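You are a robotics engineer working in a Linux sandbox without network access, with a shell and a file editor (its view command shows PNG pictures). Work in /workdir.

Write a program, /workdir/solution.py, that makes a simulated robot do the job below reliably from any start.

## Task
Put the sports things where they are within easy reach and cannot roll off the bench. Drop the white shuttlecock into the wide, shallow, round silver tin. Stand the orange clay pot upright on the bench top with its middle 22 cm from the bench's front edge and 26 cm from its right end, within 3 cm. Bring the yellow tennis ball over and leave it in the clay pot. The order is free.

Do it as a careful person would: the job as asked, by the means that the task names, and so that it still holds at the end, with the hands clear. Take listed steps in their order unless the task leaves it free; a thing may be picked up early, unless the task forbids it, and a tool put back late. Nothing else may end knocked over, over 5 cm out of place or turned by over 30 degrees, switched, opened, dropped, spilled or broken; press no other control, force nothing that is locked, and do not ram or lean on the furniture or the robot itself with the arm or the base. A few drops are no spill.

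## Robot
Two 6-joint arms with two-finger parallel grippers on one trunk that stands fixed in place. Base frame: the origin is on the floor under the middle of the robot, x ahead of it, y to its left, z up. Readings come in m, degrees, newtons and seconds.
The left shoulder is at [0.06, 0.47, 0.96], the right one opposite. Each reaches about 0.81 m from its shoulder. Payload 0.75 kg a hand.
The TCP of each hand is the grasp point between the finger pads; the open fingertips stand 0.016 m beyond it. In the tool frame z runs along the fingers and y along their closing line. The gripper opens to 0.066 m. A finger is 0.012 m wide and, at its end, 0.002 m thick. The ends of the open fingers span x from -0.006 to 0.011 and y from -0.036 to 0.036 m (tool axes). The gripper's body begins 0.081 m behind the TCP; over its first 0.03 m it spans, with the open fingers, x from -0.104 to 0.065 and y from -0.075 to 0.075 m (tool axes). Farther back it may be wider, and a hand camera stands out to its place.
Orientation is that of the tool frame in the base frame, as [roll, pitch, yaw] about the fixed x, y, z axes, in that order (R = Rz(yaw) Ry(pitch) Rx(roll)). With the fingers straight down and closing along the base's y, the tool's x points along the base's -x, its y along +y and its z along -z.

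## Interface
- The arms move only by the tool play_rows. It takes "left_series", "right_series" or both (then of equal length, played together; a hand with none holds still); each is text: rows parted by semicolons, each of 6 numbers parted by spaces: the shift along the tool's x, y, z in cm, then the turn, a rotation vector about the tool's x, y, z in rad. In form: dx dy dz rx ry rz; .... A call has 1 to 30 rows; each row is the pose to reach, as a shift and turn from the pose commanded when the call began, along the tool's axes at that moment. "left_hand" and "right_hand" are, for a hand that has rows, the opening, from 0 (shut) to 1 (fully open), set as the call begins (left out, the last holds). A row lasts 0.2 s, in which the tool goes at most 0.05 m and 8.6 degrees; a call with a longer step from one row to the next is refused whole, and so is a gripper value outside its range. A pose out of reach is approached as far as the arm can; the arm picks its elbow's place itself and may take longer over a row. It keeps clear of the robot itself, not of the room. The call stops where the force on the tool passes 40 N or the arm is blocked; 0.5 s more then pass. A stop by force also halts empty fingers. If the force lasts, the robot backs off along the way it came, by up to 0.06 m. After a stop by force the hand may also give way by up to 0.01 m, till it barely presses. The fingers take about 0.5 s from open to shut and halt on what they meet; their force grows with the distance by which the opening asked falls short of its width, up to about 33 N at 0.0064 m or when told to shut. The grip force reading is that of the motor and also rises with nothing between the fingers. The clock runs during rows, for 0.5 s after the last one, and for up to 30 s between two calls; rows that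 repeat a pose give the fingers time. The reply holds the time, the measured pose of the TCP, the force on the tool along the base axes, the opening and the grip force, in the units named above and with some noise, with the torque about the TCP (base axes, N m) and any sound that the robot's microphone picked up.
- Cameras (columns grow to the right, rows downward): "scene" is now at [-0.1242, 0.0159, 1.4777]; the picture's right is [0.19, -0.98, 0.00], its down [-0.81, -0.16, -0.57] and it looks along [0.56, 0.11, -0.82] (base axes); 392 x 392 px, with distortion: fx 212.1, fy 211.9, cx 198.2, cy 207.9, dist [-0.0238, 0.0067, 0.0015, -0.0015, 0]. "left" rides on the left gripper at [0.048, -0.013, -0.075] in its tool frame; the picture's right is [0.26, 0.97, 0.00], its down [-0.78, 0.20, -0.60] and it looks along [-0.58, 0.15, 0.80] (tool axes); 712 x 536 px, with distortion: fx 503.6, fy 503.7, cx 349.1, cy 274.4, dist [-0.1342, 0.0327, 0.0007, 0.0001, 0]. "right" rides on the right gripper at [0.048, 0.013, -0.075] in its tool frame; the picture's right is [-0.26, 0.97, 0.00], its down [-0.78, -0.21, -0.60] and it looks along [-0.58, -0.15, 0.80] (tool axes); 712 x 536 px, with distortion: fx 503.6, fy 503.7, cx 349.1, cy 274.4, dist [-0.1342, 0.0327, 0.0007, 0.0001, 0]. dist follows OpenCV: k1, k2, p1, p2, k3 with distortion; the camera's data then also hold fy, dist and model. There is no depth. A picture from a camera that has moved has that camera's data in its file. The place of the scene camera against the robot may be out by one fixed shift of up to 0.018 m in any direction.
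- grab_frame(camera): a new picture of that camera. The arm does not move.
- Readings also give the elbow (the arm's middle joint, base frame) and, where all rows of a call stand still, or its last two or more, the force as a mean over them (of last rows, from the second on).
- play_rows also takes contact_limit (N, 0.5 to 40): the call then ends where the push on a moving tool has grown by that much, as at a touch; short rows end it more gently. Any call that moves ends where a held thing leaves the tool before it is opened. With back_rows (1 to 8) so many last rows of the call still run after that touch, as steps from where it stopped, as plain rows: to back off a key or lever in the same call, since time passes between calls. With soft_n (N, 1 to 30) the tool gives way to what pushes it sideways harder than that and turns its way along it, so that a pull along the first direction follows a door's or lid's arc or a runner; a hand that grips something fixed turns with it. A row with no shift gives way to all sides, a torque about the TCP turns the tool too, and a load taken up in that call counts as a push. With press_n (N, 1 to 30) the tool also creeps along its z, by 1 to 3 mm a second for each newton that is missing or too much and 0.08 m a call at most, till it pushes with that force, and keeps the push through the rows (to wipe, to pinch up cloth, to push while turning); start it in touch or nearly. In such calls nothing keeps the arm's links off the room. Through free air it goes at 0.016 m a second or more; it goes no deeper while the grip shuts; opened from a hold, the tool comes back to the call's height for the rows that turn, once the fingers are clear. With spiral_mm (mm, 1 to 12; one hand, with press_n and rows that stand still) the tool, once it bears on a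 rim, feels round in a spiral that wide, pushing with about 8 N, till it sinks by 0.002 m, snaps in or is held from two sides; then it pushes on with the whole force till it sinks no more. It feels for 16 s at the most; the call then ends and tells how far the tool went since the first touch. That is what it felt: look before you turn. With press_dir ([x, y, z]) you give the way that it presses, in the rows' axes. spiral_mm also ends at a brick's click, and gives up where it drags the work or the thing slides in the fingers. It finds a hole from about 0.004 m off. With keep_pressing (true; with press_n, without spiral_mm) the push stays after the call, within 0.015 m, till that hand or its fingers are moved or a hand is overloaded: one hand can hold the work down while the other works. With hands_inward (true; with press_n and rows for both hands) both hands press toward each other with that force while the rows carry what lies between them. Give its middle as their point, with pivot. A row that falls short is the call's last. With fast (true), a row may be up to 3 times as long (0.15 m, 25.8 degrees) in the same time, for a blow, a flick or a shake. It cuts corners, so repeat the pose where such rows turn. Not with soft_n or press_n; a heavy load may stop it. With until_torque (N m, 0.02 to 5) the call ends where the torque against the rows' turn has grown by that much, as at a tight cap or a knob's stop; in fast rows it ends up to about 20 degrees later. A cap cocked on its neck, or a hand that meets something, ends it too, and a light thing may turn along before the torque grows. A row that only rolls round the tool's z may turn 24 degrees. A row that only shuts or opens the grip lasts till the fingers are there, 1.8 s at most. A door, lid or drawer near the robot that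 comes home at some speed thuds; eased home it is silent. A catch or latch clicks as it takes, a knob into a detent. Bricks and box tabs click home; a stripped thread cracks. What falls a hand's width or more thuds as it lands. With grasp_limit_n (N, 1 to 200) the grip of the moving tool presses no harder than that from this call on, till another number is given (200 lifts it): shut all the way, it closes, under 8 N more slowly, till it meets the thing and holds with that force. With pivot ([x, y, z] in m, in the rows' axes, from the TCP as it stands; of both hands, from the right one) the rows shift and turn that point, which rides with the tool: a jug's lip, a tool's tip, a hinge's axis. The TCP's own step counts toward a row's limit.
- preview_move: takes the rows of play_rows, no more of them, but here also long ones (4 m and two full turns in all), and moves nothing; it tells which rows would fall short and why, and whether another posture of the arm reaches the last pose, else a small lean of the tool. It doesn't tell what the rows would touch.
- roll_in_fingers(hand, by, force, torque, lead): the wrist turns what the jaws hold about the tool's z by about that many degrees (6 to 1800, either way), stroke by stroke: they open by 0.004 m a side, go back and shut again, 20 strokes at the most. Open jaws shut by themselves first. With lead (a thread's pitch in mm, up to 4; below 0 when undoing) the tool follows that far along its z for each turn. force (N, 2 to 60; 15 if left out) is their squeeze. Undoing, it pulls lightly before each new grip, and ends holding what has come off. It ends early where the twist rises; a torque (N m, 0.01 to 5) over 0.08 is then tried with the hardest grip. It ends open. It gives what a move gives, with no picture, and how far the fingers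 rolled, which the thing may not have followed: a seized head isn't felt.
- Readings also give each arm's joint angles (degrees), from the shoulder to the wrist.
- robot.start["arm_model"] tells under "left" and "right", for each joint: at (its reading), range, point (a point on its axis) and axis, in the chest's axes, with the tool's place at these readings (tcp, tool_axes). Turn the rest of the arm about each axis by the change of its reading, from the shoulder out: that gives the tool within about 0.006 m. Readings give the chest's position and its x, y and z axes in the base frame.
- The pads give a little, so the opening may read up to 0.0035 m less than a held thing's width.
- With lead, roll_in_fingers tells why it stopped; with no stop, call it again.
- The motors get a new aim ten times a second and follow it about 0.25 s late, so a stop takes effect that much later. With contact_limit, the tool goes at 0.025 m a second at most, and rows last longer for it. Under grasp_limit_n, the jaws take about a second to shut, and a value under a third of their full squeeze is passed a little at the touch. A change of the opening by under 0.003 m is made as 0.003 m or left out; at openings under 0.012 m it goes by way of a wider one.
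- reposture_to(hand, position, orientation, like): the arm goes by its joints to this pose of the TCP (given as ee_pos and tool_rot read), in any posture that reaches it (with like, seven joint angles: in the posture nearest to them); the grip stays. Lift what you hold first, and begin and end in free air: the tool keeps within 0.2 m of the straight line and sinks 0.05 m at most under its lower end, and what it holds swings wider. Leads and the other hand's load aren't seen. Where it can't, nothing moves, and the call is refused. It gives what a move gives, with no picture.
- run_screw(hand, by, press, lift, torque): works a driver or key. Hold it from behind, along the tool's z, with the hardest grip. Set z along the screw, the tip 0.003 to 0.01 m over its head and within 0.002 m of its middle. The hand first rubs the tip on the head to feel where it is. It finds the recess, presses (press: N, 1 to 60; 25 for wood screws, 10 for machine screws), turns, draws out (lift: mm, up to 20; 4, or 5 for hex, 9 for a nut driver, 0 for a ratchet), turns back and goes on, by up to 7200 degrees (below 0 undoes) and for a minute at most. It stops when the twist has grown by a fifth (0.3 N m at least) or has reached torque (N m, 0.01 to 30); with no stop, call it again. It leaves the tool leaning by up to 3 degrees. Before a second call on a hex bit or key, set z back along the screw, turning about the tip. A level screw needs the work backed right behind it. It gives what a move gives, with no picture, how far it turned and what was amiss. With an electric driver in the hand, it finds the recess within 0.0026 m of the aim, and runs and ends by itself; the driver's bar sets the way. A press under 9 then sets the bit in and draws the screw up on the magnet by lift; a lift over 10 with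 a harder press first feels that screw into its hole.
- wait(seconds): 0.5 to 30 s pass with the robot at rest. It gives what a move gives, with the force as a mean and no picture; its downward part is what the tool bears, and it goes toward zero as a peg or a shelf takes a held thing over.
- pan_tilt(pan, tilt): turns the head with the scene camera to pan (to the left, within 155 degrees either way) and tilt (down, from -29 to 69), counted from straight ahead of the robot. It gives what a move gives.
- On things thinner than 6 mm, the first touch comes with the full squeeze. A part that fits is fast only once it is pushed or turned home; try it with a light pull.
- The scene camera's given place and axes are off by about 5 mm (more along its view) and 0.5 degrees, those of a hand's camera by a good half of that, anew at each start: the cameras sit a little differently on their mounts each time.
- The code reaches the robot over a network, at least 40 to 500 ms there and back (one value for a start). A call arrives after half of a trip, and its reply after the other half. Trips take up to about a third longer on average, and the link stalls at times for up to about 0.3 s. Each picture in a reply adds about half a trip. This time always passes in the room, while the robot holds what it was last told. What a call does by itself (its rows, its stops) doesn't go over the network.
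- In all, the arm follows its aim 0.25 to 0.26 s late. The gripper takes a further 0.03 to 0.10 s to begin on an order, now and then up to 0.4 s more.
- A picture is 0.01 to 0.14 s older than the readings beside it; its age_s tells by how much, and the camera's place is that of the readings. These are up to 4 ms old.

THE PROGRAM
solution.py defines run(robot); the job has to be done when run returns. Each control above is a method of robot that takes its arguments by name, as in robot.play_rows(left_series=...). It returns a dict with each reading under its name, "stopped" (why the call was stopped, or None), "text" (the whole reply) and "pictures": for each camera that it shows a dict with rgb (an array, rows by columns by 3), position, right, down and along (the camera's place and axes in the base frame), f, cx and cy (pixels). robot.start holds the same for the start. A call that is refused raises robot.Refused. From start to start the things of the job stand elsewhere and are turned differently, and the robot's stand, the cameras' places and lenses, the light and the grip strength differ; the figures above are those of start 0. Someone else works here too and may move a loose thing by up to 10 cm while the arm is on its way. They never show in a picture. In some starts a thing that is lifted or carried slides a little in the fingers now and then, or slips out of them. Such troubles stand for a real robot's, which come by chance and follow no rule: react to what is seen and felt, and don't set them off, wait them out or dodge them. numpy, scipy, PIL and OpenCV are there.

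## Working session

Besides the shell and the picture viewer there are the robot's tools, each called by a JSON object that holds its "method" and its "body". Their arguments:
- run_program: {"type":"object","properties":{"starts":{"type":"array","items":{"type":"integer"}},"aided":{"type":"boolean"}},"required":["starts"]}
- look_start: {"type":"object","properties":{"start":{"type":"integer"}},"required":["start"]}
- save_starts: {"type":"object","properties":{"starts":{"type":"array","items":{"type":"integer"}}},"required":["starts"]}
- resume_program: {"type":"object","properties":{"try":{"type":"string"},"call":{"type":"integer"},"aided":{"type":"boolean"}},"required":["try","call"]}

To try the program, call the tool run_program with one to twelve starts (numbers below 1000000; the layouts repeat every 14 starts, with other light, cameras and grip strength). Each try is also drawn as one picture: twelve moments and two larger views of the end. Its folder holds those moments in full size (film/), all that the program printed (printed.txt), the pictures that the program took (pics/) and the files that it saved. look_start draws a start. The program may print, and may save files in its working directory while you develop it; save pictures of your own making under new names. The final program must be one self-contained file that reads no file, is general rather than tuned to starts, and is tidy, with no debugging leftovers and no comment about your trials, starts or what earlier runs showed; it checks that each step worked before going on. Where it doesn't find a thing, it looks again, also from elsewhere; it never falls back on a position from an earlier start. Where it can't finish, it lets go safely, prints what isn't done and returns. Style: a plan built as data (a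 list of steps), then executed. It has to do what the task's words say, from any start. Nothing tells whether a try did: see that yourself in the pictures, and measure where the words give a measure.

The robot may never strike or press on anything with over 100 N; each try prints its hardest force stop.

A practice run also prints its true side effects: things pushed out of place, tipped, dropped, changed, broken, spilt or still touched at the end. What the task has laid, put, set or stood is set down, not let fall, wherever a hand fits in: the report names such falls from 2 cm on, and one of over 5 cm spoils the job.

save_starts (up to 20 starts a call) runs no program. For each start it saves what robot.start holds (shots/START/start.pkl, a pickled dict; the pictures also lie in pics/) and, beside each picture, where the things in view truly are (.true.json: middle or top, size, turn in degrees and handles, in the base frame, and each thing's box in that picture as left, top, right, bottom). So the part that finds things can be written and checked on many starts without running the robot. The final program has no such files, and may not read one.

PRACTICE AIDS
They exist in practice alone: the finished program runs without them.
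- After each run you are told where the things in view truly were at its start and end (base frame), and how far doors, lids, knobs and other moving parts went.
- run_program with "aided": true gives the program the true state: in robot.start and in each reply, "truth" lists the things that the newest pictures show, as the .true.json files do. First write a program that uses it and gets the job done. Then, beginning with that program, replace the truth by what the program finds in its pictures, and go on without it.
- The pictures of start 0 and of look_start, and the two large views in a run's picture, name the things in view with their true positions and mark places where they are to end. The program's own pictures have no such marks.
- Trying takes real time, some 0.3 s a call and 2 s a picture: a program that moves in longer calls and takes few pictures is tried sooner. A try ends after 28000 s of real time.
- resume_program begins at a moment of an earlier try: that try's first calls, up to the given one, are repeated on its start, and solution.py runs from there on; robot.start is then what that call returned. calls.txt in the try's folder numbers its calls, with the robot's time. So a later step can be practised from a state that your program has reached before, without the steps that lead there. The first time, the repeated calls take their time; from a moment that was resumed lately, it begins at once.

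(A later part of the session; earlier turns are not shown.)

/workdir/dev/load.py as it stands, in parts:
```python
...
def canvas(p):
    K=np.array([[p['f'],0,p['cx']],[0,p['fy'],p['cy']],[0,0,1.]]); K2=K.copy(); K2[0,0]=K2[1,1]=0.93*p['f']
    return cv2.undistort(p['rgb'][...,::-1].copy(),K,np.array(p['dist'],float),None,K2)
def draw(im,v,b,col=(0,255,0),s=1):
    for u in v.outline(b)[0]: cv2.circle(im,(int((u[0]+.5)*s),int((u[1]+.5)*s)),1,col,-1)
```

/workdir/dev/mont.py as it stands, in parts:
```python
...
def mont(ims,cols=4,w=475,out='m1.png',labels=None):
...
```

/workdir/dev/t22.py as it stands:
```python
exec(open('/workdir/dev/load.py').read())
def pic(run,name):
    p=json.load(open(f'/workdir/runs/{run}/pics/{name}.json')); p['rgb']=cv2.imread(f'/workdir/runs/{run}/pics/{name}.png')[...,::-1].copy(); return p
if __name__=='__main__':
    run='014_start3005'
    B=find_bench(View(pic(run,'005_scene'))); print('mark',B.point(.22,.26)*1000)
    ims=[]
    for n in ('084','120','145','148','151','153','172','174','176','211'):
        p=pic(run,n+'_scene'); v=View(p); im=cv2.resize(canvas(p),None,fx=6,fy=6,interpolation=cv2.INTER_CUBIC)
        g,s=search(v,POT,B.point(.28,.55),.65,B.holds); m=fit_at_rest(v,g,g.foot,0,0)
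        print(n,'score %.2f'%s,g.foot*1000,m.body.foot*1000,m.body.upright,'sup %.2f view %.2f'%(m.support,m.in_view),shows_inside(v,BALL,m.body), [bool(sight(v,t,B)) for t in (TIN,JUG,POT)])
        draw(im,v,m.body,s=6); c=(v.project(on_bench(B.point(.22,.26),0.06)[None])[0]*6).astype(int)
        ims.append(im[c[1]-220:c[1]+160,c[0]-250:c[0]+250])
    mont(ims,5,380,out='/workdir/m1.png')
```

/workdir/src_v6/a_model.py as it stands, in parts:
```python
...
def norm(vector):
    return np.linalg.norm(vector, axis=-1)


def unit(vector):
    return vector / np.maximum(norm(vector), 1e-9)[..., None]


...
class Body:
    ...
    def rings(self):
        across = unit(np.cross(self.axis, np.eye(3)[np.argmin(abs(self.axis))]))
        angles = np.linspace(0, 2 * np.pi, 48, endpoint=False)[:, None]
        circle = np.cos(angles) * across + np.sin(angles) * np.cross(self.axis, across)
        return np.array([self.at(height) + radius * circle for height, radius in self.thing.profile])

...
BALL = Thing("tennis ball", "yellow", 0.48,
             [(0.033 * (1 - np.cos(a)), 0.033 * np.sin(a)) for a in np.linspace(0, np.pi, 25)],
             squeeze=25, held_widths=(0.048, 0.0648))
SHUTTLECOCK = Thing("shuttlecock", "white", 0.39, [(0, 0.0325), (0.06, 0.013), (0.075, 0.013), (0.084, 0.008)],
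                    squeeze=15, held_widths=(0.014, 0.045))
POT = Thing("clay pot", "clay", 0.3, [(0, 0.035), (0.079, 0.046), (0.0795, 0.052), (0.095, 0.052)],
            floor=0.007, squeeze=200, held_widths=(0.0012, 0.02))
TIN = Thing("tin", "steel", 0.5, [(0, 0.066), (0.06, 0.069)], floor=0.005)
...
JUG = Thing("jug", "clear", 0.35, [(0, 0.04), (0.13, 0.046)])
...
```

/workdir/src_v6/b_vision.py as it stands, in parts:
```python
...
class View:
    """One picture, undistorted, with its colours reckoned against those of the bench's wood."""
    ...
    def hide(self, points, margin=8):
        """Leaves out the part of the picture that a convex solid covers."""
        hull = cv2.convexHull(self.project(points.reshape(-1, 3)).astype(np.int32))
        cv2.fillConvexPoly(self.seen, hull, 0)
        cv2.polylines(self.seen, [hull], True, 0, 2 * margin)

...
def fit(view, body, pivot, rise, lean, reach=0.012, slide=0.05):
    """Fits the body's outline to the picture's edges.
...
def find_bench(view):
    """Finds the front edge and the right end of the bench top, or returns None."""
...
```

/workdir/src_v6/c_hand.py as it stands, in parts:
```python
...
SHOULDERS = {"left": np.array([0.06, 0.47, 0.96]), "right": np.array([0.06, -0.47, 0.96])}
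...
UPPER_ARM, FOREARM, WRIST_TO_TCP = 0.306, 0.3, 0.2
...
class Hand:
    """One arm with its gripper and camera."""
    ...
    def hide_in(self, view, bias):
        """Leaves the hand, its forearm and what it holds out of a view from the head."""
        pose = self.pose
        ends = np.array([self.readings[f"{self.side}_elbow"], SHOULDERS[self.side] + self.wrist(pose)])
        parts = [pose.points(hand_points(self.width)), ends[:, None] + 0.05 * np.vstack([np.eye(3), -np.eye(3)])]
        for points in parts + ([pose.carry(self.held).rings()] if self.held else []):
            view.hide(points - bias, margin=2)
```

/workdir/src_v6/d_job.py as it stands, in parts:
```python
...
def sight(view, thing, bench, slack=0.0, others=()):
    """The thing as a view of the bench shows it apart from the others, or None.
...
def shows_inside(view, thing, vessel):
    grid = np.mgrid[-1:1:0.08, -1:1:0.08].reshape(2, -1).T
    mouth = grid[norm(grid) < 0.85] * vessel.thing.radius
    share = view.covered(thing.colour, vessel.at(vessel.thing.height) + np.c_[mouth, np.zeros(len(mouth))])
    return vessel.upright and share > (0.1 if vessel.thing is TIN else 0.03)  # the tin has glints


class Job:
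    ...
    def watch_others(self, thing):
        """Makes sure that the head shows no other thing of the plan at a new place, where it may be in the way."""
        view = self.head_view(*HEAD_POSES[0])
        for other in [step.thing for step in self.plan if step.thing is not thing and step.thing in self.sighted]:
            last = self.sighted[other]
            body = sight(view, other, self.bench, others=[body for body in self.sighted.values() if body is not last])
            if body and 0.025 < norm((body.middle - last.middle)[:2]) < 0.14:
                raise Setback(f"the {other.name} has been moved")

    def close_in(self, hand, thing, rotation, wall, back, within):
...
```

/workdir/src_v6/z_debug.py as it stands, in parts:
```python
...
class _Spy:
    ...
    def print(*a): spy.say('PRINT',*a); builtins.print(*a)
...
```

```bash
cd /workdir && cat dev/load.py; echo ------; cat src/z_debug.py; echo ------; cat hooks/watch.py; echo -----; ls runs/022_start2100 | head; sed -n 136,156p runs/024_start5023/calls.txt; timeout 560 python3 dev/t30.py
```

```text
import sys,glob,pickle,json,time
sys.path.insert(0,'/workdir/dev')
for _f in sorted(glob.glob('/workdir/src/[a-y]_*.py')): exec(compile(open(_f).read(),_f,'exec'))
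from mont import mont
np.set_printoptions(precision=1,suppress=True,linewidth=200)
NAMES={BALL:'tennis ball',SHUTTLECOCK:'shuttlecock',POT:'clay pot',TIN:'chain bath tin',TIN_MOUTH:'chain bath tin',JUG:'oil measuring jug'}
def rpose(e,h): return np.array(e[h+'_ee_pos']),Rotation.from_euler('xyz',e[h+'_tool_rot'],degrees=True).as_matrix()
def shot(d):
    s=pickle.load(open(d+'/start.pkl','rb')); T={}
    for c in ('scene','left','right'):
        for t in json.load(open(f'{d}/pics/000_{c}.true.json'))['things']: T[t['name']]=t
    return s,T
def canvas(p):
    K=np.array([[p['f'],0,p['cx']],[0,p['fy'],p['cy']],[0,0,1.]]); K2=K.copy(); K2[0,0]=K2[1,1]=0.93*p['f']
    return cv2.undistort(p['rgb'][...,::-1].copy(),K,np.array(p['dist'],float),None,K2)
def draw(im,v,b,col=(0,255,0),s=1):
    for u in v.outline(b)[0]: cv2.circle(im,(int((u[0]+.5)*s),int((u[1]+.5)*s)),1,col,-1)
------


# ---- development wrapper
import pickle as _pk, time as _tm, traceback as _tb
np.set_printoptions(precision=1, suppress=True, linewidth=200)
_NAMES={'tennis ball':'tennis ball','shuttlecock':'shuttlecock','clay pot':'clay pot','tin':'chain bath tin',"tin's mouth":'chain bath tin','jug':'oil measuring jug'}
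class _Spy:
    def __init__(s,r):
        s.r=r; s.start=r.start; s.Refused=r.Refused; s.last=dict(r.start); s.truth={}; s.log=[]; s.n=0; s.lines=[]; s.note(r.start); s.fits=[]
    def note(s,rep):
        s.last.update(rep)
        for t in rep.get('truth') or []:
            if 'centre' in t and t['name'] in _NAMES.values():
                old=s.truth.get(t['name'])
                if old and (norm(np.subtract(old['centre'],t['centre']))>0.0025 or abs(old.get('tilt',0)-t.get('tilt',0))>2): s.say('      TRUTH',t['name'],t['centre'],'tilt',t.get('tilt'))
                s.truth[t['name']]=t
    def say(s,*a): s.lines.append(' '.join(map(str,a)))
    def __getattr__(s,name):
        def f(**k):
            rep=getattr(s.r,name)(**k); s.n+=name!='grab_frame'
            if name=='play_rows':
                h='left' if 'left_series' in k else 'right'; rows=k[h+'_series'].split(';')
                s.say('  #%d t%.0f %s n%d d'%(s.n,rep['t'],h[0],len(rows)),np.array(rows[-1].split(),float)[:3]*10,'p',np.array(rep[h+'_ee_pos'])*1000,'F',rep[h+'_ft_force'],'T%.2f'%norm(rep[h+'_torque']),'w',rep[h+'_gripper_width'],rep[h+'_gripper_force'],'s%.0f'%(1000*norm(np.array(rep[h+'_ee_pos'])-SHOULDERS[h]-0.2*Rotation.from_euler('xyz',rep[h+'_tool_rot'],degrees=True).as_matrix()[:,2])),rep['stopped'] or '',*[f'{a}={b}' for a,b in rep.items() if 'sound' in a or 'heard' in a])
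                if rep['stopped']: s.say(rep['text'][:400])
            s.note(rep)
            if name=='grab_frame':
                s.log.append(({a:b for a,b in s.last.items() if a not in('pictures','truth','text')},k['camera'],rep['pictures'][k['camera']],dict(s.truth)))
                s.say('  PIC',len(s.log)-1,k['camera'])
            return rep
        return f
_run,_fit,_search=run,fit,search
def run(robot):
    global fit,search,print
    spy=_Spy(robot); t0=_tm.time()
    def fit(view,body,pivot,*a,**k):
        m=_fit(view,body,pivot,*a,**k); t=spy.truth.get(_NAMES[body.thing.name]); sh=m.body.moved(0,turn(m.lean),pivot)
        spy.fits.append((len(spy.log)-1,body.thing.name,view.outline(sh)[0],m.good))
        if m.body.upright or m.good:
            mid=sh.middle if 'slide' in k else m.body.middle
            spy.say('    fit',body.thing.name,'held' if 'slide' in k else '','' if m.body.upright else 'LYING','sup %.2f view %.2f'%(m.support,m.in_view),'at',mid*1000,'chg',(mid-body.middle)*1000,'lean',m.lean[:2],*(['err',(mid-t['centre'])*1000] if t else []))
        return m
    def search(view,thing,*a,**k):
        b,sc=_search(view,thing,*a,**k); spy.say('    search',thing.name,b.foot[:2]*1000,'%.2f'%sc); return b,sc
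    import builtins
    def print(*a): spy.say('PRINT',*a); builtins.print(*a)
    for n in 'survey attempt approach watch_others pick_up put_down put_into set_aside'.split():
        def wrap(f,n=n):
            def g(*a,**k):
                spy.say('>',n,*[x for x in a[1:] if isinstance(x,Step)]); r=f(*a,**k)
                if n=='approach': spy.say('    choice',r[0].side,'tilt %.0f'%np.degrees(np.arccos(-r[1][2,2])),'yaw %.0f'%np.degrees(np.arctan2(-r[1][0,1],r[1][1,1])),r[2])
                if n=='survey' and a[0].bench: spy.say('    mark',a[0].bench.point(.22,.26)*1000,'bias',a[0].bias*1000)
                return r
            return g
        setattr(Job,n,wrap(getattr(Job,n)))
    _lg=Job.let_go
    def lg(h): spy.say('> let_go', 'tilt %.0f'%np.degrees(np.arccos(-h.pose.pointing[2]))); _lg(h)
    Job.let_go=staticmethod(lg)
    _cov=View.covered
    def cov(v,c,p): r=_cov(v,c,p); spy.say('    inside',c,'%.2f'%r); return r
    View.covered=cov
    if '_prelude' in globals(): _prelude(spy)
    try: _run(spy)
    finally:
        open('trace.txt','w').write('\n'.join(spy.lines)+'\n')
        _pk.dump((spy.log,spy.fits),open('log.pkl','wb'))
------

def _prelude(spy):
    """dev only: alarms are logged, and raised only where the truth confirms them"""
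    _w=Job.watch_others; _s=Job.survey; st={}; spy.watch=[]
    def s(j):
        _s(j); st.clear(); st.update({k:np.array(v['centre']) for k,v in spy.truth.items()})
    Job.survey=s
    def w(j,thing):
        try: _w(j,thing)
        except Setback as e:
            moved=[k for k,v in spy.truth.items() if k in st and k!=_NAMES[thing.name] and norm(st[k]-v['centre'])>0.02]
            spy.say('WATCH alarm',e,'truly moved',moved)
            if moved: raise
        finally:
            spy.watch.append((len(spy.log)-1,thing.name,{t.name:(b.foot,b.axis) for t,b in j.sighted.items()},j.bias,(j.bench.corner,j.bench.axes),dict(st)))
            _pk.dump(spy.watch,open('watch.pkl','wb'))
    Job.watch_others=w
-----
calls.txt
film
film.png
log.pkl
pics
printed.txt
solution.py
trace.txt
watch.pkl
tin 148 unsighted 17
clay pot 106 unsighted 32
jug 148 unsighted 53
tennis ball 87 unsighted 1
shuttlecock 0 unsighted 0
('2102', 36, 'tin') d 0.071 view 0.76 0.73 true 0.000 True
('2102', 38, 'tin') d 0.068 view 0.75 0.67 true 0.000 True
('2102', 40, 'tin') d 0.069 view 0.74 0.64 true 0.000 True
('2102', 42, 'tin') d 0.069 view 0.74 0.64 true 0.000 True
('2103', 21, 'clay pot') d 0.084 view 0.71 0.71 true 0.082 True
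('2103', 37, 'tin') d 0.091 view 0.87 0.79 true 0.000 True
('2103', 39, 'tin') d 0.091 view 0.87 0.76 true 0.000 True
('2103', 41, 'tin') d 0.091 view 0.87 0.76 true 0.000 True
('2105', 4, 'tin') d 0.020 view 0.57 0.57 true 0.000 True
('2106', 23, 'tin') d 0.077 view 0.80 0.71 true 0.000 True
('2107', 23, 'jug') d 0.226 view 0.72 0.72 true 0.000 True
('2107', 25, 'tin') d 0.013 view 0.61 0.63 true 0.000 True
('2107', 25, 'jug') d 0.226 view 0.80 0.80 true 0.000 True
('2107', 27, 'tin') d 0.014 view 0.61 0.63 true 0.000 True
('2107', 29, 'tin') d 0.016 view 0.59 0.63 true 0.000 True
('2108', 26, 'tin') d 0.076 view 0.79 0.72 true 0.000 True
('2108', 28, 'tin') d 0.076 view 0.71 0.66 true 0.000 True
('2108', 30, 'tin') d 0.081 view 0.73 0.67 true 0.000 True
('2109', 23, 'tin') d 0.075 view 0.79 0.72 true 0.000 True
('2109', 25, 'tin') d 0.073 view 0.72 0.65 true 0.000 True
('2109', 27, 'tin') d 0.073 view 0.71 0.65 true 0.000 True
('2109', 29, 'tin') d 0.073 view 0.71 0.65 true 0.000 True
('2110', 25, 'tin') d 0.092 view 0.97 0.81 true 0.000 True
('2110', 27, 'tin') d 0.090 view 0.95 0.78 true 0.000 True
('2110', 29, 'tin') d 0.089 view 0.96 0.77 true 0.000 True
('2111', 12, 'tin') d 0.016 view 0.55 0.58 true 0.000 True
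('2111', 27, 'tin') d 0.100 view 0.74 0.58 true 0.000 True
('2111', 35, 'tin') d 0.014 view 0.54 0.51 true 0.000 True
```

```bash
cd /workdir && ls runs/024_start5023/pics | grep png | sed -n 100,112p | tr '\n' ' '; cat > dev/t32.py <<'E'
exec(open('/workdir/dev/t22.py').read().split("if __name__")[0])
CAMAX={'left':np.array([[0.26,0.97,0],[-0.78,0.20,-0.60],[-0.58,0.15,0.80]]),'right':np.array([[-0.26,0.97,0],[-0.78,-0.21,-0.60],[-0.58,-0.15,0.80]])}
CAMP={'left':np.array([0.048,-0.013,-0.075]),'right':np.array([0.048,0.013,-0.075])}
def readings(p,side):
    A=np.array([p['right'],p['down'],p['along']]); R=Rotation.align_vectors(A,CAMAX[side])[0]
    pos=np.array(p['position'])-R.apply(CAMP[side]); w=pos-0.2*R.as_matrix()[:,2]-SHOULDERS[side]; s=norm(w)
    up=np.arcsin(w[2]/s)+np.arccos(np.clip((s*s+UPPER_ARM**2-FOREARM**2)/(2*s*UPPER_ARM),-1,1))
    el=SHOULDERS[side]+UPPER_ARM*np.r_[np.cos(up)*unit(w[:2]),np.sin(up)]
    return {side+'_ee_pos':pos,side+'_tool_rot':R.as_euler('xyz',degrees=True),side+'_gripper_width':0.066,side+'_elbow':el}
if __name__=='__main__':
    run='024_start5023'
    B=find_bench(View(pic(run,'005_scene'))); v0=View(pic(run,'104_scene')); S={}
    for t in (TIN,POT,JUG,BALL): S[t]=sight(v0,t,B,0,S.values()); print(t.name,S[t].foot*1000)
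    r=readings(pic(run,'106_right'),'right'); print(r)
    ims=[]
    for bias in product((-0.012,0,0.012),repeat=2):
        v=View(pic(run,'107_scene')); Hand(None,'right',r).hide_in(v,np.r_[bias,0])
        b=sight(v,POT,B,others=[x for x in S.values() if x.thing is not POT])
        old=fit(v,S[POT],S[POT].foot,0,0,0.006,0.003)
        print(bias,b and (b.middle*1000,b.upright,norm((b.middle-S[POT].middle)[:2])),'old sup %.2f view %.2f'%(old.support,old.in_view))
        im=canvas(pic(run,'107_scene')); im=(im*(0.55+0.45*v.seen[...,None])).astype(np.uint8); im=cv2.resize(im,None,fx=6,fy=6,interpolation=cv2.INTER_CUBIC)
        if b: draw(im,v,b,s=6)
        ims.append(im[1000:1450,1150:1650])
    mont(ims,3,450,out='/workdir/m1.png')
E
python3 dev/t32.py
```

```text
tin [521.6 102.8 860. ]
clay pot [ 412.  -157.7  860. ]
jug [547.8 -57.2 860. ]
tennis ball [425.7 -20.4 860. ]
{'right_ee_pos': array([0.2, 0. , 1. ]), 'right_tool_rot': array([-179.5,   35.7,  173. ]), 'right_gripper_width': 0.066, 'right_elbow': array([ 0.1, -0.3,  1.2])}
(-0.012, -0.012) (array([ 450. , -171.9,  904.2]), np.False_, np.float64(0.0405641621078675)) old sup 0.97 view 0.49
(-0.012, 0) (array([ 450.2, -172.1,  904.2]), np.False_, np.float64(0.04073831921845469)) old sup 0.97 view 0.49
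(-0.012, 0.012) None old sup 0.95 view 0.49
(0, -0.012) (array([ 414. , -157. ,  907.5]), np.True_, np.float64(0.002067498182178318)) old sup 1.00 view 0.60
(0, 0) (array([ 414. , -157. ,  907.5]), np.True_, np.float64(0.0020996525376312785)) old sup 0.97 view 0.59
(0, 0.012) (array([ 414.1, -157. ,  907.5]), np.True_, np.float64(0.0021285469277480974)) old sup 0.97 view 0.59
(0.012, -0.012) (array([ 413.3, -157.4,  907.5]), np.True_, np.float64(0.0013253124559764443)) old sup 0.99 view 0.70
(0.012, 0) (array([ 413.2, -157.3,  907.5]), np.True_, np.float64(0.0012432671798279157)) old sup 0.98 view 0.69
(0.012, 0.012) (array([ 413.3, -157.5,  907.5]), np.True_, np.float64(0.0012896794132506893)) old sup 0.98 view 0.68
```

```bash
cd /workdir && nproc && cat > dev/t33.py <<'E'
exec(open('/workdir/dev/t32.py').read().split("if __name__=='__main__':\n    run=")[0])
import os
from multiprocessing import Pool
cv2.setNumThreads(1)
def one(run):
    names=sorted(os.path.basename(f)[:-4] for f in glob.glob(f'/workdir/runs/{run}/pics/*.png'))
    have={int(n[:3]):n for n in names if n[:3]!='000'}
    sc=[n for n in names if n.endswith('scene') and n[:3]!='000']
    B=find_bench(View(pic(run,sc[0]))); out=[]; surv=None; S=None
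    for n in sc:
        prev=have.get(int(n[:3])-1)
        if not prev or prev.endswith('scene'):
            surv=n; S=None; continue
        if S is None:
            v0=View(pic(run,surv)); S={}
            for t in (TIN,POT,JUG,SHUTTLECOCK,BALL):
                if t is SHUTTLECOCK and TIN in S and shows_inside(v0,t,S[TIN]): v0.hide(S[TIN].rings(),1)
                b=sight(v0,t,B,0,S.values())
                if b: S[t]=b
        side=prev[4:]; r=readings(pic(run,prev),side); P=Hand(None,side,r).pose
        cand=[t for t in (POT,SHUTTLECOCK,BALL) if t in S]
        aim=min(cand,key=lambda t:norm(S[t].middle-P.position-0.06*P.pointing))
        for bias in ((0,0),(-0.014,0),(0.014,0)):
            v=View(pic(run,n)); Hand(None,side,r).hide_in(v,np.r_[bias,0])
            for t in cand:
                if t is aim: continue
                last=S[t]; b=sight(v,t,B,others=[x for x in S.values() if x is not last])
                d=norm((b.middle-last.middle)[:2]) if b else -1
                old=fit(v,last,last.foot,0,0,0.006,0.003)
                out.append((run,n,bias,t.name,d,bool(b and b.upright),old.support,old.in_view,bool(old.good)))
    return out
if __name__=='__main__':
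    runs=[os.path.basename(d) for d in sorted(glob.glob('/workdir/runs/02[234]_*'))]
    with Pool(os.cpu_count()) as p: out=sum(p.map(one,runs,1),[])
    pickle.dump(out,open('/workdir/dev/t33.pkl','wb')); print(len(out))
    for x in out:
        if 0.025<x[4]<0.14: print(x[:4],'d %.3f up %s old sup %.2f view %.2f good %s'%x[4:])
E
OMP_NUM_THREADS=1 OPENBLAS_NUM_THREADS=1 timeout 570 python3 dev/t33.py
```

```text
2
1644
('022_start2103', '084_scene', (0, 0), 'clay pot') d 0.084 up True old sup 0.00 view 0.26 good False
('022_start2103', '084_scene', (-0.014, 0), 'clay pot') d 0.084 up True old sup 0.00 view 0.36 good False
('022_start2103', '084_scene', (0.014, 0), 'clay pot') d 0.084 up True old sup 0.00 view 0.14 good False
('022_start2111', '108_scene', (-0.014, 0), 'clay pot') d 0.038 up False old sup 0.92 view 0.52 good True
('023_start5007', '094_scene', (-0.014, 0), 'clay pot') d 0.049 up True old sup 0.00 view 0.48 good False
('023_start5008', '094_scene', (0, 0), 'clay pot') d 0.042 up False old sup 0.97 view 0.45 good True
('023_start5008', '094_scene', (0.014, 0), 'clay pot') d 0.035 up False old sup 0.96 view 0.55 good True
('024_start5015', '087_scene', (0, 0), 'clay pot') d 0.083 up True old sup 0.00 view 0.26 good False
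('024_start5015', '087_scene', (-0.014, 0), 'clay pot') d 0.083 up True old sup 0.00 view 0.36 good False
('024_start5015', '087_scene', (0.014, 0), 'clay pot') d 0.084 up True old sup 0.00 view 0.15 good False
('024_start5023', '107_scene', (-0.014, 0), 'clay pot') d 0.040 up False old sup 0.98 view 0.47 good True
('024_start5023', '112_scene', (-0.014, 0), 'clay pot') d 0.040 up False old sup 0.98 view 0.47 good True
```

```bash
cd /workdir && diff -r src src_v6 && python3 - <<'E'
p='src/d_job.py'; s=open(p).read()
old='''            last = self.sighted[other]
            body = sight(view, other, self.bench, others='''
new='''            last = self.sighted[other]
            unmoved = fit(view, last, last.foot, 0, 0, reach=0.006, slide=0.003)
            if unmoved.good and unmoved.support > 0.8:  # what the arm half hides may also fit at another place
                continue
            body = sight(view, other, self.bench, others='''
assert s.count(old)==1
open(p,'w').write(s.replace(old,new))
E
./build.sh final && diff solution_v6_final.py solution.py; awk 'length>120' solution.py | wc -l; md5sum solution.py; cp -r src src_v7; cp solution.py solution_v7_final.py
```

```text
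917a918,920
>             unmoved = fit(view, last, last.foot, 0, 0, reach=0.006, slide=0.003)
>             if unmoved.good and unmoved.support > 0.8:  # what the arm half hides may also fit at another place
>                 continue
0
d9512781f5244c002067c21ce396be68  solution.py
```

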